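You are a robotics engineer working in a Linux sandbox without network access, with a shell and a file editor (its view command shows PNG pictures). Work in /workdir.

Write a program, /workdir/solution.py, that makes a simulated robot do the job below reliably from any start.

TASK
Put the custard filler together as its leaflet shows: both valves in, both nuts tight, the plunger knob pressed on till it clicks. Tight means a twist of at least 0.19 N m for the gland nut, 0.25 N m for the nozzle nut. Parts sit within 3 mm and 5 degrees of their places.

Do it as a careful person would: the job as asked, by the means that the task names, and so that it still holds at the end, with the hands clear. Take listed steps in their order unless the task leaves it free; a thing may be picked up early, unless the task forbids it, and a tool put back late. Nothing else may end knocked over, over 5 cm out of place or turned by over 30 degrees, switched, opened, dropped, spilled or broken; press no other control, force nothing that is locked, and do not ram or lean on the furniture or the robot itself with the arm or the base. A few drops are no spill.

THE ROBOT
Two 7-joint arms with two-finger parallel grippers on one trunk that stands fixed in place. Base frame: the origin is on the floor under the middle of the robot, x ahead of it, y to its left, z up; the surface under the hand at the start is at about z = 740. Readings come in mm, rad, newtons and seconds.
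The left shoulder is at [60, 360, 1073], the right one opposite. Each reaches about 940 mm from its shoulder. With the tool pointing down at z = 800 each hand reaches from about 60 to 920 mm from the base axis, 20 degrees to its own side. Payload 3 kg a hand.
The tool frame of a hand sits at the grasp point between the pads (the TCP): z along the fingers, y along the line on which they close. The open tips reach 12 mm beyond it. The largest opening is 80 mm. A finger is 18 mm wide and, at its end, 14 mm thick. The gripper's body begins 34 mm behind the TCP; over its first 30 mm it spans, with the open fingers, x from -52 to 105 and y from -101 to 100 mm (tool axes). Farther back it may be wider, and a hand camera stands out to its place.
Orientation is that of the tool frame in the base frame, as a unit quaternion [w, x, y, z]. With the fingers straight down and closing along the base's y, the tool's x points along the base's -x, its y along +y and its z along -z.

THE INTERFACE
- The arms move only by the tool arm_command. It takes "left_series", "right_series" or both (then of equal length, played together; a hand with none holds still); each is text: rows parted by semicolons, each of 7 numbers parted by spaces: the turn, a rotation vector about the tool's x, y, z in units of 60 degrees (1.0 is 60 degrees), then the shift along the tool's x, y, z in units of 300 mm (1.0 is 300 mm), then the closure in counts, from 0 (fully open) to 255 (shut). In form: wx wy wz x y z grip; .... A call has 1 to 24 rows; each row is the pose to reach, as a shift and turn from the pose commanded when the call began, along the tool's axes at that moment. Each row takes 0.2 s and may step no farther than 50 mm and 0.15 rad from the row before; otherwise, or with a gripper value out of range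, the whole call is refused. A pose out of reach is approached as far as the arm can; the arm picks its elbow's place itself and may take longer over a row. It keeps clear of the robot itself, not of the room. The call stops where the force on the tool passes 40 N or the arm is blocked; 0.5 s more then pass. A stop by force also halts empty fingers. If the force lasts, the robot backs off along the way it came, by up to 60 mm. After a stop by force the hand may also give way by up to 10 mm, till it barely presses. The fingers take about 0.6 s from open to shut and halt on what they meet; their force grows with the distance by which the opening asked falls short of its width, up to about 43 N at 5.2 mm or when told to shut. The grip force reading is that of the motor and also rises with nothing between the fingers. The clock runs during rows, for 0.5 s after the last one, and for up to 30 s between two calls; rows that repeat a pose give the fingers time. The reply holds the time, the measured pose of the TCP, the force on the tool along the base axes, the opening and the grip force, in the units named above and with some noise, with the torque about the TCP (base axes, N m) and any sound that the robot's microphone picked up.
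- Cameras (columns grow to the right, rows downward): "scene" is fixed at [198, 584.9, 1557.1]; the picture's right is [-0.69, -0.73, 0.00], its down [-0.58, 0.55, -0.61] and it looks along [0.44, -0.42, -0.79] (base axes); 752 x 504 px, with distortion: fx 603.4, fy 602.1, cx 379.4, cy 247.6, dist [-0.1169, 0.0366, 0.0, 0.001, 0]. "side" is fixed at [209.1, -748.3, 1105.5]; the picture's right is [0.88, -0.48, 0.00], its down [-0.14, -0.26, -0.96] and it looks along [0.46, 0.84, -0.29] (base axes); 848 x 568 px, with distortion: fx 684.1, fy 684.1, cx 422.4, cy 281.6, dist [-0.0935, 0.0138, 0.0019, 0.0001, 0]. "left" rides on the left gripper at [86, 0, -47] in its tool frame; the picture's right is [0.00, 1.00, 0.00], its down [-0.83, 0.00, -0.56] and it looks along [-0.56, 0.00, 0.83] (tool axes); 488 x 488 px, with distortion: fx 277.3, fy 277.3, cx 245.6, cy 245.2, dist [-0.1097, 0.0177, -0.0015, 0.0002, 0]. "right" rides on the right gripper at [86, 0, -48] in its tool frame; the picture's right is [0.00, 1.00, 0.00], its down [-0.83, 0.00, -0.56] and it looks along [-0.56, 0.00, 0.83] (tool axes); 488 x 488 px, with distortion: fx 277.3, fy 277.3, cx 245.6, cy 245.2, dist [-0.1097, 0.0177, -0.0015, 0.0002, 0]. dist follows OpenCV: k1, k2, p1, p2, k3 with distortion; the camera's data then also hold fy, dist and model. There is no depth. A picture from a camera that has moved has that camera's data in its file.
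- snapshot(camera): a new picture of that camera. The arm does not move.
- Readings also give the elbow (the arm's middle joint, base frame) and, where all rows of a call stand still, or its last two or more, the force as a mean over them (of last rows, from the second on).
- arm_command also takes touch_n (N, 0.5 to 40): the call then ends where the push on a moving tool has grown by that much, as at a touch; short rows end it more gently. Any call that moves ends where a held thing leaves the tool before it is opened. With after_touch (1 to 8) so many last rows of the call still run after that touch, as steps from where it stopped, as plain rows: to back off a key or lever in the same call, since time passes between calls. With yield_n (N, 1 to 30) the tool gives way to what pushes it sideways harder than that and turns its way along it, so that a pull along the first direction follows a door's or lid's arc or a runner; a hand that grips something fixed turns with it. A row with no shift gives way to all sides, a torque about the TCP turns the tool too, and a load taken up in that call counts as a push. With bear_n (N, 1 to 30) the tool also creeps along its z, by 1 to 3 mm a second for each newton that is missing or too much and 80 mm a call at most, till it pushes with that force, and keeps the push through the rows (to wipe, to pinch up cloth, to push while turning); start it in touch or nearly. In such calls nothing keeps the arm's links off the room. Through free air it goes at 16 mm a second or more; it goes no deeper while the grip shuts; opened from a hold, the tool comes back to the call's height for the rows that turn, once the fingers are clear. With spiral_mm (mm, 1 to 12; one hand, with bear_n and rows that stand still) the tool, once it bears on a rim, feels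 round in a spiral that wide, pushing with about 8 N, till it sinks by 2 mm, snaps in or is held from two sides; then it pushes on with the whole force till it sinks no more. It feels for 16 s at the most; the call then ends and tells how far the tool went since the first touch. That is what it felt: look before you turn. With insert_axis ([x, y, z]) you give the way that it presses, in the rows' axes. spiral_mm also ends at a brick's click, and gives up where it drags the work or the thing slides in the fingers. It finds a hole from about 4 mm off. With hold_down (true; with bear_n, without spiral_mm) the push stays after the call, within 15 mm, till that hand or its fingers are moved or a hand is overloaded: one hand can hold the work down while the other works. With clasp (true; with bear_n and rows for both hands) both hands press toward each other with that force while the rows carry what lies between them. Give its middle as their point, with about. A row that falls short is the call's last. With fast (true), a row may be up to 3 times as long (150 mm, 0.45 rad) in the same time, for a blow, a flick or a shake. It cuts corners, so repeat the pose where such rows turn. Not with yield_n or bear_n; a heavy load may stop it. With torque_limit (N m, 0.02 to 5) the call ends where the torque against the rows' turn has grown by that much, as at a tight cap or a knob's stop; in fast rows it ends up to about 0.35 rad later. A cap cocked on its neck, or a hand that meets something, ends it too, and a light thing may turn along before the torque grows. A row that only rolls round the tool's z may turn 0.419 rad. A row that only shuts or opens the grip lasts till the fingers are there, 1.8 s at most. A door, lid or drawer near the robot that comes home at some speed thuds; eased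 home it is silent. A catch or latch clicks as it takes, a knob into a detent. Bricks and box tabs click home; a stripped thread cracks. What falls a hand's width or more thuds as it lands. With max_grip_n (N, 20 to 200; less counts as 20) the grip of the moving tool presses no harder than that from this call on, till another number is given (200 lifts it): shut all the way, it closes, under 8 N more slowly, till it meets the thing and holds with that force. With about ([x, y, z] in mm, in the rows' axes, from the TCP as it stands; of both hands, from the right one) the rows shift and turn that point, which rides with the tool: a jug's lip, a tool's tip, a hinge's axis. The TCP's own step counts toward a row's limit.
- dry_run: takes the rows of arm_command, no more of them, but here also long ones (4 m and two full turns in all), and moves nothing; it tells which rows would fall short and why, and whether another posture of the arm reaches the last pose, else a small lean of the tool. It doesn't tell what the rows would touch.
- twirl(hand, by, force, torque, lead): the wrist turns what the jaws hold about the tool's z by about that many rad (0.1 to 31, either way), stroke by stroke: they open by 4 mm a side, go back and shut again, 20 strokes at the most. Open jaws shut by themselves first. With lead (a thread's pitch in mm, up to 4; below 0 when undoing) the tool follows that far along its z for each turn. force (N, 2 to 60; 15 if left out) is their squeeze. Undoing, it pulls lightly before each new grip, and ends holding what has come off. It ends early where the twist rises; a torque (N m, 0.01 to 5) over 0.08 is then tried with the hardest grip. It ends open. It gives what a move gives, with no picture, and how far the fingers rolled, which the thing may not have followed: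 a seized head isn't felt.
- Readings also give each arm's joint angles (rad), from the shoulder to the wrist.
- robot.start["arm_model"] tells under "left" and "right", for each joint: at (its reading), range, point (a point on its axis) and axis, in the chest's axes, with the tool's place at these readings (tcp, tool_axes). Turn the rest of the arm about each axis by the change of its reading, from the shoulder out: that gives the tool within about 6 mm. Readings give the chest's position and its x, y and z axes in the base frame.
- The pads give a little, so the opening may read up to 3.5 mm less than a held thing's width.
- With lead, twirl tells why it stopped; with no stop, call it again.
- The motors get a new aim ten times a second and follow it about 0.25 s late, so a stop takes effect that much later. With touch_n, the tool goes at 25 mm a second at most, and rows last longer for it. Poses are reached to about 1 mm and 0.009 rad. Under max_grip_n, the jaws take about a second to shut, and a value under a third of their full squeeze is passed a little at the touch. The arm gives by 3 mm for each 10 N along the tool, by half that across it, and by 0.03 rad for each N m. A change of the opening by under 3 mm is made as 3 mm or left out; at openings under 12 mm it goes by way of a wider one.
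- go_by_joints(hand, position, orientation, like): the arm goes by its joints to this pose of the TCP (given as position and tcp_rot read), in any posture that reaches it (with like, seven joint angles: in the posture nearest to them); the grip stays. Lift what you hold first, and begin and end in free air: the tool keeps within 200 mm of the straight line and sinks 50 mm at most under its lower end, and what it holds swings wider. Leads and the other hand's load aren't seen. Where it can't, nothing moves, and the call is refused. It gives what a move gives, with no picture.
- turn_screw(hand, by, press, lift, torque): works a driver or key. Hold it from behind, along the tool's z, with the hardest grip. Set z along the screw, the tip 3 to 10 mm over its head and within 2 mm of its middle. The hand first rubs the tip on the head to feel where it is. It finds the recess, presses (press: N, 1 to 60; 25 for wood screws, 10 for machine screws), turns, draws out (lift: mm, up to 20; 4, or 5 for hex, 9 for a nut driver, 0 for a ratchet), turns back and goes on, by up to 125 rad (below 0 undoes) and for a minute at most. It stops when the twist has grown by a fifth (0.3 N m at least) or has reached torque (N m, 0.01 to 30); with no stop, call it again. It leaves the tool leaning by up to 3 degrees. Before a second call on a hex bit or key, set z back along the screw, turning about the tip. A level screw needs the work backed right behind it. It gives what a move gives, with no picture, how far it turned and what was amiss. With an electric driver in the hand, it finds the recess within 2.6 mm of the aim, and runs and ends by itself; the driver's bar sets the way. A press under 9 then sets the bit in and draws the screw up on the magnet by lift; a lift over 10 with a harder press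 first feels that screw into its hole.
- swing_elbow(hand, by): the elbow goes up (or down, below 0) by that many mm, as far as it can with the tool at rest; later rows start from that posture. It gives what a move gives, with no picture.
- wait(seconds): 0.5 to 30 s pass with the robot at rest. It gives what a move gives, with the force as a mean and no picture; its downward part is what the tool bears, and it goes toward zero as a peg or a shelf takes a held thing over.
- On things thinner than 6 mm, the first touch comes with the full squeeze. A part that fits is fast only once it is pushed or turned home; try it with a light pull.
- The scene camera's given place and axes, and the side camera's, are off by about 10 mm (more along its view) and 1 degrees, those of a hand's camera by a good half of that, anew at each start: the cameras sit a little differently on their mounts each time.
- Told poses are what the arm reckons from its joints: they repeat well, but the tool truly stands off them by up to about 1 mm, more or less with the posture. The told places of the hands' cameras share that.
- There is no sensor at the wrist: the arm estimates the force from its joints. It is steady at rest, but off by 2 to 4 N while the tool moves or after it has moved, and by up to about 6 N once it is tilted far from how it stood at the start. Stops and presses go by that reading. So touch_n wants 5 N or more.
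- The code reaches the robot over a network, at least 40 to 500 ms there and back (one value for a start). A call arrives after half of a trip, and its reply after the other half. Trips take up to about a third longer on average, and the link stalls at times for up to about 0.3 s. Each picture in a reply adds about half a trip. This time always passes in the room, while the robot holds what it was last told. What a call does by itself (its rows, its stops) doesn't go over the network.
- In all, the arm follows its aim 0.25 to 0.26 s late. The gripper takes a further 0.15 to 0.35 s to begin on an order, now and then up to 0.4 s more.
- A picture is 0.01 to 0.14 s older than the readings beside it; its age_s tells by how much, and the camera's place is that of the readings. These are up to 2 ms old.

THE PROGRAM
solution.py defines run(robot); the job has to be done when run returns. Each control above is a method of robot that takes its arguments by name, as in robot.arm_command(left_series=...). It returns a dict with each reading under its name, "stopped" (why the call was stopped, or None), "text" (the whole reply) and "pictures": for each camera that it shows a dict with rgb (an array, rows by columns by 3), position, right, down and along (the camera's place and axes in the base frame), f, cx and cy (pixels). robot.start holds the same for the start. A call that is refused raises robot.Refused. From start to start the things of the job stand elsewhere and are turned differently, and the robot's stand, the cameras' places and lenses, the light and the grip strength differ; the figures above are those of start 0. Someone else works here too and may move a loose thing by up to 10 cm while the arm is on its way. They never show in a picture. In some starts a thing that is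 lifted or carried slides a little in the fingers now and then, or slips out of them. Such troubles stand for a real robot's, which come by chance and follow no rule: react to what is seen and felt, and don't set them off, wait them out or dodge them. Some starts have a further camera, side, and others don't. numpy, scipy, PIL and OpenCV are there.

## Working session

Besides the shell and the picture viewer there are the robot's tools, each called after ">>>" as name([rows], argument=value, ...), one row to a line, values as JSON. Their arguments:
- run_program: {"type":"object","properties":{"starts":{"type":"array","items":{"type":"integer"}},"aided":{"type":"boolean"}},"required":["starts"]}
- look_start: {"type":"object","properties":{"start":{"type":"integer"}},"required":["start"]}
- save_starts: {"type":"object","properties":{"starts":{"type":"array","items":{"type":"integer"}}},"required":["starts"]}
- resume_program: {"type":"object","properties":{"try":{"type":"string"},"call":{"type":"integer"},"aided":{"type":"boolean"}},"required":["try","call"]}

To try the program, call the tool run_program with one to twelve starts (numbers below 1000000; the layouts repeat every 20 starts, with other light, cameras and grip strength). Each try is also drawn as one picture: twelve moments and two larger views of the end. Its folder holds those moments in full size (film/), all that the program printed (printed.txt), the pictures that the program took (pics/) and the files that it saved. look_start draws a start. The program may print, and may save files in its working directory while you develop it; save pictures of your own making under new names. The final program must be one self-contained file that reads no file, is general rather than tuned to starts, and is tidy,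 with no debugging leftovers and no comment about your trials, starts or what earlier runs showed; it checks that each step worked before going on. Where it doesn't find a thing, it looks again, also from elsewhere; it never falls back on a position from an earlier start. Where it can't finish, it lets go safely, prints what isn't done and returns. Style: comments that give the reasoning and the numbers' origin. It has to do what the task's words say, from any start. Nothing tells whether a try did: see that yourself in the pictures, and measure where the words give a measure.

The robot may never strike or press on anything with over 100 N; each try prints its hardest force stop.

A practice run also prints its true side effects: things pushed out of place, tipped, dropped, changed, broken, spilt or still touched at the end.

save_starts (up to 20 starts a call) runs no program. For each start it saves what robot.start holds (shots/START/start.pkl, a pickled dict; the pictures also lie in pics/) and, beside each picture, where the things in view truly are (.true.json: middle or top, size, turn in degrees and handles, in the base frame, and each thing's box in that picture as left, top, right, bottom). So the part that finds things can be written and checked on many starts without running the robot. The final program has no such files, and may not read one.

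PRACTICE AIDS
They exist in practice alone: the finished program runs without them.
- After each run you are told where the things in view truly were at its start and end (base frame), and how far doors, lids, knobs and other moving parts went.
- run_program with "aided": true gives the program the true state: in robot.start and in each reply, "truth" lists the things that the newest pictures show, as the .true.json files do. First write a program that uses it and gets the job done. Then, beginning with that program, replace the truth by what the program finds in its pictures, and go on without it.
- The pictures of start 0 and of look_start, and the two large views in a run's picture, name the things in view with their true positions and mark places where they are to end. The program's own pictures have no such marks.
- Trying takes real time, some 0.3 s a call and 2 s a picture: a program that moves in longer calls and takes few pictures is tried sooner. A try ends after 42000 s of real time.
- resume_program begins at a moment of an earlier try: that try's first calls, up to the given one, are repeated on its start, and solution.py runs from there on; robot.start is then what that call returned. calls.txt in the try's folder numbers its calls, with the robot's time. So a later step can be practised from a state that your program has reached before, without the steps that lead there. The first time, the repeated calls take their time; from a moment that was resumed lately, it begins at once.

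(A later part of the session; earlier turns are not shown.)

View /workdir/pics/a.png

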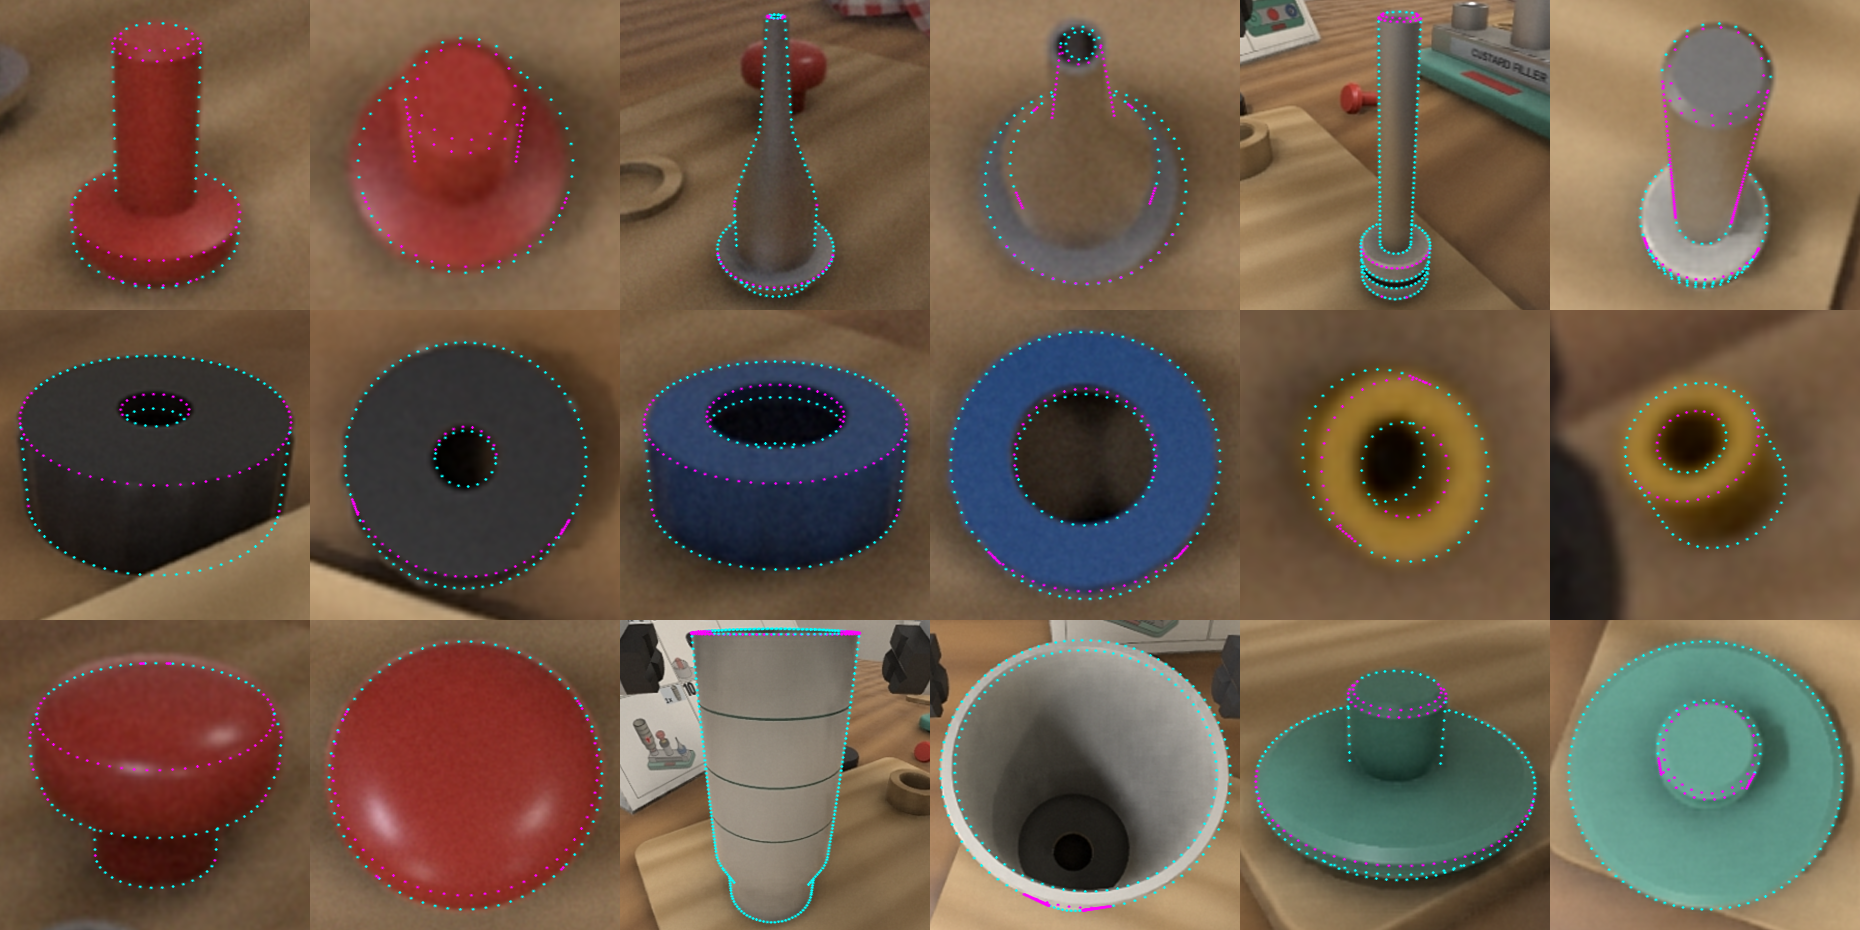

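```bash
cd /workdir; ls; ls src dev data; wc -l src/*.py; cat src/10_geometry.py src/20_shapes.py
```

```text
data
dev
pics
runs
shots
solution.py
src
start0
summ.py
data:
cal.pkl
col.pkl
s1.pkl
s100.pkl
s101.pkl
s102.pkl
s103.pkl
s104.pkl
s105.pkl
s106.pkl
s107.pkl
s108.pkl
s109.pkl
s110.pkl
s111.pkl
s112.pkl
s113.pkl
s114.pkl
s115.pkl
s116.pkl
s117.pkl
s118.pkl
s119.pkl

dev:
aid.py
arm0.py
ba.py
basem.py
cal2.pkl
dims.py
e1.py
e10.py
e11.py
e12.py
e2.py
e20.py
e3.py
e4.py
e5.py
e6.py
e7.py
e8.py
e9.py
gripview.py
lib0.py
off.py
shape.pkl
shapefit.py
shapes.py
sheet.py
sor0.py
t1.py
t2.py
t3.py
t4.py
t5.py
t6.py
t7.py

src:
10_geometry.py
20_shapes.py
30_vision.py
35_search.py
   72 src/10_geometry.py
  162 src/20_shapes.py
  206 src/30_vision.py
  229 src/35_search.py
  669 total
import functools
import itertools
import math

import cv2
import numpy as np
from scipy.spatial.transform import Rotation

# Lengths are in mm, forces in N and angles in rad. A pose is a 4 x 4 matrix.
DEG = math.pi / 180
UP = np.array([0.0, 0.0, 1.0])
TABLE = 740.0
FINGERS_DOWN = np.diag([-1.0, 1.0, -1.0])


def unit(v):
    v = np.asarray(v, float)
    return v / np.maximum(np.linalg.norm(v, axis=-1, keepdims=True), 1e-12)


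def ramp(value, low, high):
    return np.clip((value - low) / (high - low), 0, 1)


def turn(rotvec):
    return Rotation.from_rotvec(np.asarray(rotvec, float)).as_matrix()


def rotvec(matrix):
    return Rotation.from_matrix(matrix).as_rotvec()


def pose(place=(0, 0, 0), axes=np.eye(3)):
    out = np.eye(4)
    out[:3, :3], out[:3, 3] = axes, place
    return out


def inverse(frame):
    return pose(-frame[:3, 3] @ frame[:3, :3], frame[:3, :3].T)


def carry(frame, points):
    """Points given in a frame, as seen from outside it."""
    return np.asarray(points, float) @ frame[:3, :3].T + frame[:3, 3]


def within(frame, points):
    """Points given outside a frame, as seen from inside it."""
    return (np.asarray(points, float) - frame[:3, 3]) @ frame[:3, :3]


def shifted(frame, by):
    return pose(by) @ frame


def spun(frame, centre, angle):
    """The frame turned about the vertical through centre."""
    return pose(centre, turn(UP * angle)) @ pose(-np.asarray(centre)) @ frame


def tool_axes(heading, pitch=0.0, roll=0.0):
    """Heading is the way the hand's camera looks; pitch > 0 swings the fingers that way."""
    return Rotation.from_euler("ZYX", [heading, -pitch, roll]).as_matrix() @ FINGERS_DOWN


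def tool_angles(frame):
    return Rotation.from_matrix(frame[:3, :3] @ FINGERS_DOWN).as_euler("ZYX") * [1, -1, 1]


def wrap(angle):
    return (angle + math.pi) % (2 * math.pi) - math.pi


# ---------------------------------------------------------------- shapes

def box(x, y, z):
    return np.array([x, y, z], float).T


def box_blocks(bounds, points, eye):
    """Which points the box (lowest and highest corner) hides from the eye."""
    with np.errstate(divide="ignore", invalid="ignore"):
        along = (bounds[:, None] - points) / (eye - points)
    near, far = along.min(0).max(1), along.max(0).min(1)
    return (near < far) & (far > 0) & (near < 1)


class Piece:
    """A profile of (radius, height) points, swept round an upright axis or round a rectangle.

    The profile runs outward along the underside, up the outside and inward over the top. A point
    may name the paint that holds from there on.
    """

    def __init__(self, *profile, at=(0, 0), core=(0, 0)):
        self.profile = np.array([p[:2] for p in profile], float)
        self.at, self.core = np.r_[at, 0.0], np.r_[core, 0.0]
        self.round = not self.core.any()
        paints = list(itertools.accumulate((p[2:] for p in profile), lambda old, new: new or old))
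        steps = np.diff(self.profile, axis=0)
        self.lengths = np.linalg.norm(steps, axis=1)
        self.normals = unit(steps)[:, ::-1] * [1, -1]
        bends = wrap(np.diff(np.arctan2(steps[:, 1], steps[:, 0])))
        rings, skin, self.paints = [], [], []
        for k, bend in enumerate(bends):
            places, out = self.ring(*self.profile[k + 1])
            faces = [out * n[0] + UP * n[1] for n in self.normals[k:k + 2]]
            # A change of paint always shows as a line; a sharp corner does in most light.
            line = 1.0 if paints[k] != paints[k + 1] else 0.5 * (bend > 40 * DEG)
            rings.append(np.c_[places, np.cross(UP, out), faces[0], faces[1], np.tile([bend > 0, line], (len(out), 1))])
        for k, normal in enumerate(self.normals):
            for share in np.linspace(0, 1, 2 * math.ceil(self.lengths[k] / 5) + 1)[1::2]:
                places, out = self.ring(*(self.profile[k] + share * steps[k]), spacing=4)
                skin.append(np.c_[places, out * normal[0] + UP * normal[1]])
                self.paints += [paints[k][0]] * len(out)
        for x, y in itertools.product(*(np.arange(-half, half, 10) + 5 for half in core)):
            skin.append(np.r_[self.at + (x, y, self.profile[-1, 1]), UP])
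            self.paints.append(paints[-1][0])
        self.rings, self.skin = np.vstack(rings), np.vstack(skin)

    def ring(self, radius, height, spacing=2.0):
        """Points round the piece at one point of its profile, and the way outward at each."""
        count = 4 * max(3, math.ceil(radius * math.pi / 2 / spacing))
        angles = (np.arange(count) + 0.5) * 2 * math.pi / count
        out = np.c_[np.cos(angles), np.sin(angles), 0 * angles]
        cores = np.sign(out) * self.core
        for axis, side in itertools.product((0, 1), (-1, 1)):
            run = np.arange(-self.core[1 - axis], self.core[1 - axis], 2 * spacing)[1:, None]
            way = side * np.eye(3)[axis]
            cores = np.vstack([cores, way * self.core + run * np.eye(3)[1 - axis]])
            out = np.vstack([out, way + 0 * run])
        return self.at + cores + radius * out + UP * height, out

    def edges(self, eye):
        """Rows of (point, tangent, outward normal, weight) for the edges that face the eye."""
        points, tangents, before, after = np.split(self.rings[:, :12], 4, axis=1)
        convex, line = self.rings[:, 12:].T
        seen = [((eye - points) * face).sum(1) > 0 for face in (before, after)]
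        weights = np.where(seen[0] != seen[1], convex, line * seen[0])
        rows = [np.c_[points, tangents, unit(before + after), weights][weights > 0]]
        if self.round:
            x, y, z = eye - self.at
            for k, ((nr, nz), length) in enumerate(zip(self.normals, self.lengths)):
                (r0, z0), (r1, z1) = self.profile[k:k + 2]
                grazing = nr * r0 + nz * (z0 - z), nr * math.hypot(x, y)
                if length < 2 or abs(grazing[0]) >= grazing[1]:
                    continue
                share = np.linspace(0, 1, 2 * int(length / 2) + 1)[1::2, None]
                for side in (-1, 1):
                    angle = math.atan2(y, x) + side * math.acos(grazing[0] / grazing[1])
                    out = np.array([math.cos(angle), math.sin(angle), 0])
                    step = out * (r1 - r0) + UP * (z1 - z0)
                    start = np.r_[self.at + out * r0 + UP * z0, step / length, out * nr + UP * nz, 1]
                    rows.append(start + share * np.r_[step, np.zeros(7)])
        return np.vstack(rows)

    def blocks(self, points, eye):
        """Which points this piece hides from the eye."""
        points, eye = points - self.at, eye - self.at
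        radius, height = self.profile.T
        if not self.round:
            half = self.core[:2] + 0.7 * radius.max() - 0.5  # a box just inside the round corners
            bounds = np.array([[*-half, height.min()], [*half, height.max() - 0.5]])
            return box_blocks(bounds, points, eye)
        # Each stretch of the profile is a cone: solve where the line of sight cuts it.
        way = eye - points
        rise = np.where(np.abs(np.diff(height)) < 0.01, 0.01, np.diff(height))
        slope = np.diff(radius) / rise
        r, dr = radius[:-1] + slope * (points[:, 2:] - height[:-1]), slope * way[:, 2:]
        a = (way[:, :2] ** 2).sum(1, keepdims=True) - dr * dr + 1e-9
        b = (points[:, :2] * way[:, :2]).sum(1, keepdims=True) - r * dr
        square = b * b - a * ((points[:, :2] ** 2).sum(1, keepdims=True) - r * r)
        along = (-b + np.sqrt(np.abs(square)) * np.array([-1, 1])[:, None, None]) / a
        share = (points[:, 2:] + along * way[:, 2:] - height[:-1]) / rise
        return ((square > 0) & (along > 0) & (along < 1) & (share >= 0) & (share <= 1)).any((0, 2))


class Shape:
    """A rigid thing made of pieces, with its origin under its middle and z up."""

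    def __init__(self, name, *pieces):
        self.name, self.pieces = name, pieces
        self.skin = np.vstack([p.skin for p in pieces])
        self.paints = np.concatenate([p.paints for p in pieces])
        self.profile = pieces[0].profile
        self.hull = np.vstack([p.rings[:, :3] for p in pieces] + [self.skin[:, :3]])
        self.height = self.hull[:, 2].max()
        self.middle = UP * self.height / 2
        self.size = np.linalg.norm(self.hull - self.middle, axis=1).max()

    def blocks(self, points, eye):
        return np.any([p.blocks(points, eye) for p in self.pieces], axis=0)

    def edges(self, eye):
        rows = np.vstack([p.edges(eye) for p in self.pieces])
        return rows[~self.blocks(rows[:, :3] + 0.15 * rows[:, 6:9], eye)]


def port(x, top):
    return Piece((0, 48.3, "steel"), (18, 48.3), (18, top), (14.8, top), (14.0, top - 3.5, "bore"), (13.7, 48.5),
                 (4.4, 48.5, "black"), (0, 48.5), at=(x, 0))


BASE = Shape(
    "base",
    Piece((0, 0, "green"), (16.5, 0), (21.4, 9.8), (21.4, 16.5), (20.2, 19.9), (17.4, 21), (0, 21), core=(100.5, 37)),
    Piece((0, 21, "red"), (0.3, 21), (0.3, 21.1), (0, 21.1), at=(0, -44), core=(29.2, 7.5)),
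    Piece((0, 21, "steel"), (1, 21), (1, 48), (0, 48.3), core=(107.2, 25.2)),
    port(-82, 70), port(0, 113), port(82, 70))
VALVE = Shape("valve", Piece((0, 0, "red"), (9.9, 0), (12.35, 3.3), (12.35, 7), (5.7, 9), (5.7, 33.5), (0, 33.7)))
NOZZLE = Shape("nozzle", Piece(
    (0, 0, "steel"), (11.5, 0), (12, 6), (17.3, 6), (17.3, 9.7), (11.8, 9.7), (11.8, 22), (11, 29.7), (4, 49.3),
    (2.5, 78), (0, 78)))
NOZZLE_NUT = Shape("nozzle nut", Piece(
    (12.4, 14, "blue"), (19, 14), (19, 0), (23.3, 0), (23.3, 16.8), (12.4, 16.8), (12.4, 14), (13, 14)))
PLUNGER = Shape("plunger", Piece(
    (0, 0, "white"), (11, 0), (12.9, 3), (12.9, 7, "black"), (12.9, 10, "white"), (12.9, 17), (5.9, 17, "steel"),
    (5.9, 99), (4.9, 100), (0, 100)))
GLAND_NUT = Shape("gland nut", Piece(
    (6.4, 14, "black"), (19, 14), (19, 0), (23.3, 0), (23.3, 17.2), (6.4, 17.2), (6.4, 14), (7, 14)))
COLLAR = Shape("collar", Piece(
    (6.7, 7.5, "yellow"), (6.7, 0), (12.25, 0), (12.25, 14.8), (6.7, 14.8), (6.7, 7.5)))
KNOB = Shape("knob", Piece(
    (0, 0, "red"), (11, 0), (11, 13), (20.3, 17), (21.5, 21), (21.5, 26), (19.6, 29.5), (12.8, 32.5), (0, 33)))
HOPPER = Shape("hopper", Piece(
    (0, 0, "white"), (23.3, 0), (23.3, 17.7), (29, 34.8), (29, 132), (26.3, 132, "bore"), (26.3, 35), (0, 30)))
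LID = Shape("lid", Piece(
    (0, 0, "green"), (24, 0), (25, 7), (29.3, 7), (29.3, 10.3), (27.5, 11), (9.8, 11), (9.8, 28), (8.5, 29), (0, 29)))
BOARD = Shape("board", Piece((0, 0, "wood"), (12, 0), (12, 10), (0, 10), core=(128, 128)))
TALL_RING = Shape("ring", Piece((14, 0, "wood"), (22, 0), (22, 20), (14, 20), (14, 0)))
LOW_RING = Shape("ring", Piece((14, 0, "wood"), (21, 0), (21, 5), (14, 5), (14, 0)))
LEAFLET = Shape("leaflet", Piece((0, 0, "white"), (1, 0), (1, 2), (0, 2), at=(0, 148.5), core=(209, 147.5)))
LEAFLET_LEAN = 62 * DEG
```

```bash
cd /workdir; cat src/30_vision.py
```

```text
# ---------------------------------------------------------------- pictures

def hand_boxes(width):
    """The gripper as boxes in its tool frame: pads, fingers, body, connector and camera."""
    boxes = [box((-18.3, 18.3), (-101, 101), (-100, -34.4)), box((-52.3, -18), (-19, 19), (-100, -44)),
             box((73, 110), (-19, 19), (-85, -45)), box((18, 85), (-15, 15), (-105, -70))]
    for side in (-1, 1):
        for half, thick, z in ((9, 14.5, (-9, 12.1)), (10.5, 20, (-20, -9)), (10.5, 26, (-35, -20))):
            boxes.append(box((-half, half), sorted(side * (width / 2 + np.array([0, thick]))), z))
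    return np.array(boxes)


def corners(bounds, count=2):
    return np.array(list(itertools.product(*np.linspace(*bounds, count).T)))


class Camera:
    """How a hand's camera truly sits on its mount, as a correction to its told pose."""

    def __init__(self):
        self.mount = np.eye(4)


class View:
    def __init__(self, camera, picture, tool, width):
        self.camera, self.tool, self.width = camera, tool, width
        axes = Rotation.from_matrix(np.column_stack([picture[k] for k in ("right", "down", "along")]))
        self.told = pose(picture["position"], axes.as_matrix())
        self.focal = np.array([picture["f"], picture.get("fy", picture["f"])])
        self.centre = np.array([picture["cx"], picture["cy"]])
        self.lens = picture.get("dist", [0] * 5)
        self.rgb = np.asarray(picture["rgb"])
        self.image = cv2.GaussianBlur(self.rgb.astype(np.float32), (0, 0), 0.7)
        self.fingers = hand_boxes(width)[[0, 4, 5, 6, 7, 8, 9]]
        self.planes = {}

    @property
    def pose(self):
        return self.told @ self.camera.mount

    @property
    def eye(self):
        return self.pose[:3, 3]

    def paints(self):
        """For each paint a picture of how well the pixels match it, from 0 to 1.

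        Colours are logarithms of ratios, measured from the wood in the same picture, which takes
        out cast and exposure. As (red/green, blue/green), grey then lies at (-0.25, 0.33), green at
        (-0.63, 0.25), blue at (-0.6, 0.73), red at (0.65, 0.15) and yellow at (0, -0.6).
        """
        logs = np.log(self.image + 4)
        colour = np.dstack([logs[..., 0] - logs[..., 1], logs[..., 2] - logs[..., 1], logs.mean(2)])
        a, b = colour[::4, ::4, 0], colour[::4, ::4, 1]
        wood = colour[::4, ::4][(a - b > 0.42) & (a > 0.1) & (a < 0.5) & (b < -0.15) & (b > -0.6)]
        usual = np.tile(np.float32([0.28, -0.35, 4.4]), (200, 1))  # counts only where no wood shows
        a, b, light = cv2.split(colour - np.median(np.vstack([wood, usual]), axis=0))
        green = ramp(a, -0.36, -0.5) * ramp(b, 0.52, 0.42)
        blue = ramp(a, -0.3, -0.42) * ramp(b, 0.46, 0.6)
        pale = (1.9 * b - 1.5 * a) * (1 - green) * (1 - blue)  # 0 on wood, 1 on grey
        grey, wood = ramp(pale, 0.3, 0.65), ramp(np.hypot(a, b), 0.28, 0.14)
        return {"red": ramp(a, 0.2, 0.42) * ramp(b, -0.4, -0.2), "green": green, "blue": blue,
                "yellow": ramp(b, -0.18, -0.36) * ramp(a, 0.3, 0.15), "bore": grey, "steel": ramp(pale, 0.1, 0.55),
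                "white": grey * ramp(light, -0.5, 0.0), "black": grey * ramp(light, 0.1, -0.35),
                "wood": wood, "wood light": wood * light}

    def grain(self):
        """Edge strength (0 to 1) with the edge's direction as a doubled angle, in two channels."""
        dx, dy = (cv2.Sobel(self.image, cv2.CV_32F, k, 1 - k, scale=1 / 8) for k in (1, 0))
        field = np.dstack([(dx * dx - dy * dy).sum(2), (2 * dx * dy).sum(2)])
        field /= (self.image.mean(2, keepdims=True) + 20) / 100
        return field / (np.linalg.norm(field, axis=2, keepdims=True) + 6 ** 2)

    def soft_grain(self):
        return cv2.GaussianBlur(self.grain, (0, 0), 1.0)

    def clear(self):
        """A picture that is 0 on the hand itself and at the border, and 1 elsewhere."""
        mask = np.zeros(self.rgb.shape[:2], np.float32)
        mask[3:-3, 3:-3] = 1
        for bounds in self.fingers:
            outline = self.project(carry(self.tool, corners(bounds, 5)))
            cv2.fillConvexPoly(mask, cv2.convexHull(outline.astype(np.int32)), 0)
        return cv2.erode(mask, np.ones((7, 7)))

    def project(self, points):
        local = within(self.pose, points)
        x, y = np.moveaxis(local[..., :2] / np.maximum(local[..., 2:], 1e-3), -1, 0).clip(-1.6, 1.6)
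        k1, k2, p1, p2, k3 = self.lens
        r = x * x + y * y
        scale = 1 + r * (k1 + r * (k2 + r * k3))
        bent = x * scale + 2 * p1 * x * y + p2 * (r + 2 * x * x), y * scale + 2 * p2 * x * y + p1 * (r + 2 * y * y)
        return np.stack(bent, -1) * self.focal + self.centre

    def slopes(self, points):
        """How the pixel of each point moves for each mm along the base's axes."""
        return (self.project(points[:, None] + 0.1 * np.eye(3)) - self.project(points)[:, None]) * 10

    def shows(self, points, others=()):
        """Which points lie in the picture, clear of the fingers and of the other things."""
        pixels = self.project(points)
        free = ((pixels > 4) & (pixels < np.array(self.rgb.shape[1::-1]) - 5)).all(1)
        local, eye = within(self.tool, points), within(self.tool, self.eye)
        for bounds in self.fingers:
            free &= ~box_blocks(bounds, local, eye)
        sight = unit(points - self.eye)
        for other in others:
            behind = free & (np.linalg.norm(np.cross(other.middle - self.eye, sight), axis=1) < other.shape.size)
            if behind.any():
                free[behind] = ~other.shape.blocks(within(other.pose, points[behind]), within(other.pose, self.eye))
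        return free

    def edges(self, thing, others=()):
        """A thing's edges as seen here: points, pixels, outward normals in the picture, weights."""
        rows = thing.shape.edges(within(thing.pose, self.eye))
        rows = rows[self.shows(carry(thing.pose, rows[:, :3] + 0.15 * rows[:, 6:9]), others)]
        points = carry(thing.pose, rows[:, :3])
        pixels = self.project(points)
        along, out = (self.project(carry(thing.pose, rows[:, :3] + 0.1 * rows[:, k:k + 3])) - pixels for k in (3, 6))
        normals = unit(along)[:, ::-1] * [1, -1]
        normals *= np.where((normals * out).sum(1) < 0, -1, 1)[:, None]
        length = np.linalg.norm(along, axis=1) * 10 * np.linalg.norm(points - self.eye, axis=1) / self.focal[0]
        return points, pixels, normals, rows[:, 9] * np.minimum(length, 1)

    def offsets(self, pixels, normals, reach):
        """How far along its normal the nearest strong edge lies from each pixel, and how sure that is."""
        steps = np.arange(-reach - 1, reach + 1.1, 0.5)
        line = pixels[:, None] + normals[:, None] * steps[:, None]
        aside = normals[:, None, ::-1] * [1, -1]
        colours = sum(sample(self.image, line + k * aside, cv2.INTER_CUBIC) for k in (-1, 0, 1)) / 3
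        slope = np.linalg.norm(colours[:, 2:] - colours[:, :-2], axis=2)
        slope /= np.sqrt(colours[:, 1:-1].mean(2) + 20) / 10  # edges in shadow count alike
        low, mid, high = slope[:, :-2], slope[:, 1:-1], slope[:, 2:]
        merit = ((mid >= low) & (mid > high)) * np.sqrt(mid) * np.exp(-0.5 * (steps[2:-2] / (0.8 * reach)) ** 2)
        best = np.arange(len(pixels)), merit.argmax(1)
        low, mid, high = low[best], mid[best], high[best]
        offsets = steps[2:-2][best[1]] + 0.25 * (low - high) / np.minimum(low - 2 * mid + high, -1e-6)
        sure = (merit[best] > 0) * np.clip((mid - 2.5) / 8, 0, 1)
        return np.where(sure > 0, offsets, 0), sure


def sample(image, pixels, method=cv2.INTER_LINEAR):
    return cv2.remap(image, pixels.astype(np.float32), None, method, borderMode=cv2.BORDER_REPLICATE)


class Thing:
    def __init__(self, shape, frame):
        self.shape, self.pose = shape, frame
        self.match = 0.0

    @property
    def middle(self):
        return carry(self.pose, self.shape.middle)

    @property
    def axis(self):
        return self.pose[:3, 2]


FREE = (20, 20, 20, 1, 1, 1)
STANDING = (20, 20, 0.5, 0.002, 0.002, 1)


def refine(thing, views, others=(), slack=FREE, reaches=(3, 2, 2), axes=np.eye(3), pivot=None, cameras=()):
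    """Move a thing until its edges lie on those in the pictures (robust Gauss-Newton).

    slack tells how far it is likely to be off, along and about the given axes through the pivot.
    The mounts of the given cameras are fitted along with it.
    """
    start = thing.pose
    pivot = thing.shape.middle if pivot is None else pivot
    # The mounts are off by about 6 mm and 0.6 degrees, says the robot's description.
    stiffness = 1 / np.r_[slack, np.tile([5, 5, 10, 0.01, 0.01, 0.01], len(cameras))] ** 2
    for reach in reaches:
        centre = carry(thing.pose, pivot)
        slopes, misses, weights = [np.zeros((0, len(stiffness)))], [[]], [[]]
        for view in views:
            points, pixels, normals, weight = view.edges(thing, others)
            if len(points) < 5:
                continue
            miss, sure = view.offsets(pixels, normals, reach)
            pull = (view.slopes(points) * normals[:, None]).sum(2)
            slope = np.zeros((len(points), len(stiffness)))
            slope[:, :6] = np.c_[pull @ axes, np.cross(points - centre, pull) @ axes]
            if view.camera in cameras:
                k, own = 6 + 6 * cameras.index(view.camera), view.pose[:3, :3]
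                slope[:, k:k + 6] = -np.c_[pull @ own, np.cross(points - view.eye, pull) @ own]
            slopes.append(slope), misses.append(miss), weights.append(weight * sure)
        slope, miss, weight = np.vstack(slopes), np.concatenate(misses), np.concatenate(weights)
        gone = np.r_[(centre - carry(start, pivot)) @ axes, rotvec(thing.pose[:3, :3] @ start[:3, :3].T) @ axes]
        for camera in cameras:
            gone = np.r_[gone, camera.mount[:3, 3], rotvec(camera.mount[:3, :3])]
        step = np.zeros(len(stiffness))
        for scale in (0.6, 0.4, 0.3, 0.25):
            trust = weight / (1 + ((miss - slope @ step) / (scale * reach)) ** 2)
            step = np.linalg.solve((slope.T * trust) @ slope + np.diag(stiffness),
                                   slope.T @ (trust * miss) - stiffness * gone)
        thing.pose = pose(centre + axes @ step[:3], turn(axes @ step[3:6])) @ pose(-centre) @ thing.pose
        for camera, change in zip(cameras, step[6:].reshape(-1, 6)):
            camera.mount = camera.mount @ pose(change[:3], turn(change[3:]))
```

```bash
cd /workdir; cat src/35_search.py
```

```text
# ---------------------------------------------------------------- finding things

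CELL = 4.0
PLAN = np.stack(np.meshgrid(np.arange(240, 1200, CELL), np.arange(-840, 840, CELL), 0, indexing="ij"), -1)[:, :, 0]


def plan_map(views, paint, height):
    """The views laid over each other on a level plane: how much of a paint shows at each place."""
    total, count = 0, 0.3
    for view in views:
        key = height, view.camera.mount.tobytes()
        if key not in view.planes:
            view.planes[key] = view.project(PLAN + UP * (TABLE + height)).astype(np.float32)
        seen = sample(view.clear, view.planes[key])
        total, count = total + seen * sample(view.paints[paint], view.planes[key]), count + seen
    return total / count


def sweep(patches, span):
    """Match a pattern of (map, x range, y range, weight) patches at all places and headings.

    Returns the best match and its heading for each cell of the plan.
    """
    half = np.abs([patch[1:3] for patch in patches]).max() * 1.42 // CELL + 1
    cells = np.stack(np.mgrid[-half:half + 1, -half:half + 1], -1) * CELL
    headings = np.arange(0, span, 3 * DEG)
    layers = {id(patch[0]): patch[0] for patch in patches}
    matches = []
    for heading in headings:
        x, y = np.moveaxis(cells @ turn(UP * heading)[:2, :2], -1, 0)
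        kernels = dict.fromkeys(layers, 0)
        for layer, (x0, x1), (y0, y1), weight in patches:
            inside = (x > x0) & (x < x1) & (y > y0) & (y < y1)
            kernels[id(layer)] += weight * inside / inside.sum()
        matches.append(sum(cv2.filter2D(layers[k], -1, kernels[k], borderType=cv2.BORDER_CONSTANT) for k in layers))
    return np.max(matches, axis=0), headings[np.argmax(matches, axis=0)]


def peaks(match, apart, count):
    """The cells of the highest peaks of a map, so many mm apart at least."""
    match = match.copy()
    for _ in range(count):
        cell = np.unravel_index(match.argmax(), match.shape)
        yield cell
        match[np.linalg.norm(PLAN - PLAN[cell], axis=2) < apart] = -np.inf


def standing(shape, cell, headings):
    return Thing(shape, pose(PLAN[cell] + UP * TABLE, turn(UP * headings[cell])))


def likeness(thing, views, others=(), shifts=np.zeros((1, 3))):
    """How well the pictures show the thing, from 0 to 1, for each of some shifts of it.

    Half of it is edges where the shape has them, half the right paints, ending at its outline.
    """
    shape, total, count = thing.shape, np.zeros(len(shifts)), 0.3
    pick = slice(None, None, len(shape.skin) // 250 + 1)
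    skin, paints = shape.skin[pick], shape.paints[pick]
    for view in views:
        def moved(points, pixels):
            return pixels[:, None] + shifts @ view.slopes(points)

        points, pixels, normals, weights = view.edges(thing, others)
        if len(points) < 15:
            continue
        eye, local = within(thing.pose, view.eye), within(thing.pose, points)
        # An edge is part of the outline if the line of sight just outside it never meets the thing.
        slopes = view.slopes(points)
        outside = local + 0.5 * unit((slopes * normals[:, None]).sum(2)) @ thing.pose[:3, :3]
        outline = weights * ~(shape.blocks(outside, eye) | shape.blocks(outside, 2 * outside - eye))
        length = max(outline.sum(), 0.3 * weights.sum())
        at = moved(points, pixels)
        grain = sample(view.soft_grain if len(shifts) > 1 else view.grain, at)
        x, y = normals.T
        support = (x * x - y * y)[:, None] * grain[..., 0] + (2 * x * y)[:, None] * grain[..., 1]
        edges = 0.3 + (weights + outline) @ (support - 0.3) / (1.5 * length + 0.5 * weights.sum())
        spots = skin[:, :3] + 0.3 * skin[:, 3:]
        facing = (unit(eye - spots) * skin[:, 3:]).sum(1)
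        facing[shape.blocks(spots, eye)] = 0
        spots = carry(thing.pose, spots)
        share = view.shows(spots[facing > 0.3], others).mean() if (facing > 0.3).any() else 0
        facing[~view.shows(spots, others)] = 0
        if (facing > 0.3).sum() < 3:
            continue
        painted = 0
        for paint in np.unique(paints[facing > 0.3]):
            those = (paints == paint) & (facing > 0.3)
            painted += facing[those] @ sample(view.paints[paint], moved(spots[those], view.project(spots[those])))
        beyond = sample(view.paints[shape.paints[0]], at + 3 * normals[:, None])
        painted = painted / facing[facing > 0.3].sum() - 0.5 * outline @ beyond / length
        total += share * (edges + painted) / 2
        count += share
    return total / count


def best_views(views, place, count, others=()):
    """The views that show a place largest and most freely."""
    around = place + corners(box(*[(-15, 15)] * 3))
    merits = [view.shows(around, others).mean() ** 2 / np.linalg.norm(view.eye - place) for view in views]
    return [views[k] for k in np.argsort(merits)[::-1][:count] if merits[k] > 0]


def rests(shape, place, tilt):
    """Poses of a part at rest on the table at one tilt, with its thickest part over a place."""
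    thick = UP * shape.profile[shape.profile[:, 0] > 0.95 * shape.profile[:, 0].max(), 1].mean()
    count = max(1, round(math.sin(tilt * DEG) * max(12, 0.7 * shape.size)))
    for heading in np.arange(count) * 2 * math.pi / count:
        axes = turn(UP * heading) @ turn([0, tilt * DEG, 0])
        foot = place - axes @ thick
        yield pose([foot[0], foot[1], TABLE - (shape.hull @ axes[2]).min()], axes)


def overlaps(thing, others):
    """Whether a guess stands inside something that is already known."""
    for other in others:
        if other.shape is LEAFLET:
            x, y, z = within(other.pose, carry(thing.pose, thing.shape.hull)).T
            inside = ((np.abs(x) < 212) & (z < -1)).mean() > 0.03
        else:
            gap = np.linalg.norm(other.shape.skin[:, :3] - within(other.pose, thing.middle), axis=1).min()
            inside = other.shape.paints[0] != "wood" and (gap < 4 or np.linalg.norm(other.middle - thing.middle) < 15)
        if inside:
            return True
    return False


def search(shape, views, others, area=True, levels=(0, 10), enough=0.62):
    """Look for a part, standing or lying, within an area of the plan. Returns the best guess."""
    paint = "bore" if shape is HOPPER else shape.paints[0]  # from above, the hopper shows its dark inside
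    radius = min(shape.profile[:, 0].max(), 24) / CELL
    blobs = []
    for level in levels:
        layer = plan_map(views, paint, level + 7)
        blobs.append(cv2.GaussianBlur(layer, (0, 0), 0.55 * radius) - cv2.GaussianBlur(layer, (0, 0), 1.5 * radius))
    blobs = np.max(blobs, axis=0) * area
    for other in others:
        if other.shape is LEAFLET:
            x, y, z = np.moveaxis(within(other.pose, PLAN + UP * TABLE), -1, 0)
            blobs[(np.abs(x) < 235) & (z < 8)] = 0
        elif other.shape.paints[0] != "wood" and (other.shape is not BASE or max(levels) < 20):
            low = carry(other.pose, other.shape.hull)
            outline = (low[low[:, 2] < TABLE + 40, :2] - PLAN[0, 0, :2])[:, ::-1] / CELL
            if len(outline):
                cv2.fillConvexPoly(blobs, cv2.convexHull(outline.round().astype(np.int32)), 0)
    seeds = [PLAN[cell] for cell in peaks(blobs, 25, 8) if blobs[cell] > max(0.02, 0.25 * blobs.max())]
    steps = np.linspace(-1, 1, 11) * max(10, 0.7 * shape.profile[:, 0].max())
    shifts = np.array(list(itertools.product(steps, steps, levels)))
    best = Thing(shape, np.eye(4))
    for tilt in (0, *RESTING_TILTS[shape]):
        guesses = []
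        for seed in seeds:
            near = best_views(views, seed + UP * (TABLE + 20), 3, others)
            for frame in rests(shape, seed, tilt):
                match = likeness(Thing(shape, frame), near, others, shifts)
                guesses.append((match.max(), shifted(frame, shifts[match.argmax()])))
        for _, frame in sorted(guesses, key=lambda guess: -guess[0])[:3]:
            thing = Thing(shape, frame)
            near = best_views(views, thing.middle, 6, others)
            refine(thing, near, others, (8, 8, 4, 0.2, 0.2, 0.2), (5, 4, 3, 3, 2, 2))
            thing.match = likeness(thing, near, others)[0]
            if thing.match > best.match and not overlaps(thing, others):
                best = thing
        if best.match > enough and best.axis[2] > 0.99:
            break
    return best


# Degrees from upright at which a part may rest: on its side, on its head, or against an edge.
RESTING_TILTS = {VALVE: (104,), NOZZLE: (98, 80), NOZZLE_NUT: (22, 90, 180), PLUNGER: (95, 80), COLLAR: (30, 90),
                 GLAND_NUT: (22, 90, 180), KNOB: (22, 60, 130, 180), HOPPER: (90,), LID: (22, 135, 180)}


def find_base(views, others=(), cameras=()):
    """The green plate beside the steel block gives the base's place, the red label its heading."""
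    green, red = (plan_map(views, paint, 21) for paint in ("green", "red"))
    match, headings = sweep([(green, (-115, 115), (34, 56), 1), (green, (-115, 115), (-56, -34), 1),
                             (green, (-135, 135), (64, 80), -1), (green, (-135, 135), (-80, -64), -1),
                             (green, (128, 144), (-56, 56), -0.5), (green, (-144, -128), (-56, 56), -0.5),
                             (red, (-28, 28), (-51, -37), 1)], 2 * math.pi)
    base = standing(BASE, next(peaks(match, 1, 1)), headings)
    refine(base, views, others, (20, 20, 2, 0.002, 0.002, 1), (14, 12, 10, 8, 6, 5, 4, 3, 2, 2), cameras=cameras)
    base.match = likeness(base, best_views(views, base.middle, 6), others)[0]
    return base


def find_leaflet(views, others):
    """The leaflet shows as a white strip, 420 mm long, that rises out of the wood."""
    white, wood = plan_map(views, "white", 3), plan_map(views, "wood", 3)
    match, headings = sweep([(white, (-205, 205), (2, 26), 1), (wood, (-205, 205), (-26, -4), 1),
                             (white, (-250, -218), (0, 20), -0.4), (white, (218, 250), (0, 20), -0.4)], 2 * math.pi)
    guesses = []
    for cell in peaks(match, 60, 6):
        leaflet = standing(LEAFLET, cell, headings)
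        leaflet.pose = leaflet.pose @ pose(axes=turn([LEAFLET_LEAN, 0, 0]))
        refine(leaflet, views, others, STANDING, (8, 5, 3, 2), pivot=np.zeros(3))
        leaflet.match = likeness(leaflet, views, others)[0]
        guesses.append(leaflet)
    return max(guesses, key=lambda thing: thing.match)


def find_boards(views, others):
    """The two boards are lighter than the table. Each has a ring, 70 to 75 mm off both middle lines."""
    wood = plan_map(views, "wood", 10)
    light = plan_map(views, "wood light", 10) / (wood + 0.05)
    patches = []
    for side, (near, far, weight) in itertools.product((-1, 1), ((124, 139, 1), (141, 154, -1))):
        band = sorted((side * near, side * far))
        patches += [(light, (-125, 125), band, weight), (light, band, (-125, 125), weight)]
    match, headings = sweep(patches, math.pi / 2)
    found = []
    for cell in peaks(match * (cv2.blur(wood, (65, 65)) > 0.6), 270, 2):
        board = standing(BOARD, cell, headings)
        near = best_views(views, board.middle, 6)
        refine(board, near, others, STANDING, (5, 3, 2))
        rings = [Thing(shape, board.pose @ pose(axes=turn(UP * quarter * math.pi / 2)) @ pose((x, 70, 10)))
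                 for shape, x in ((TALL_RING, 75), (LOW_RING, 70)) for quarter in range(4)]
        found += [board, max(rings, key=lambda ring: likeness(ring, near, others)[0])]
    return found


def find_table(views):
    """The cells of the plan that lie on the table: the outline round the largest patch of wood."""
    wood = cv2.morphologyEx((plan_map(views, "wood", 0) > 0.6).astype(np.uint8), cv2.MORPH_OPEN, np.ones((5, 5)))
    outlines = cv2.findContours(cv2.dilate(wood, np.ones((9, 9))), cv2.RETR_EXTERNAL, cv2.CHAIN_APPROX_SIMPLE)[0]
    table = cv2.fillConvexPoly(np.zeros_like(wood), cv2.convexHull(max(outlines, key=cv2.contourArea)), 1)
    return table
```

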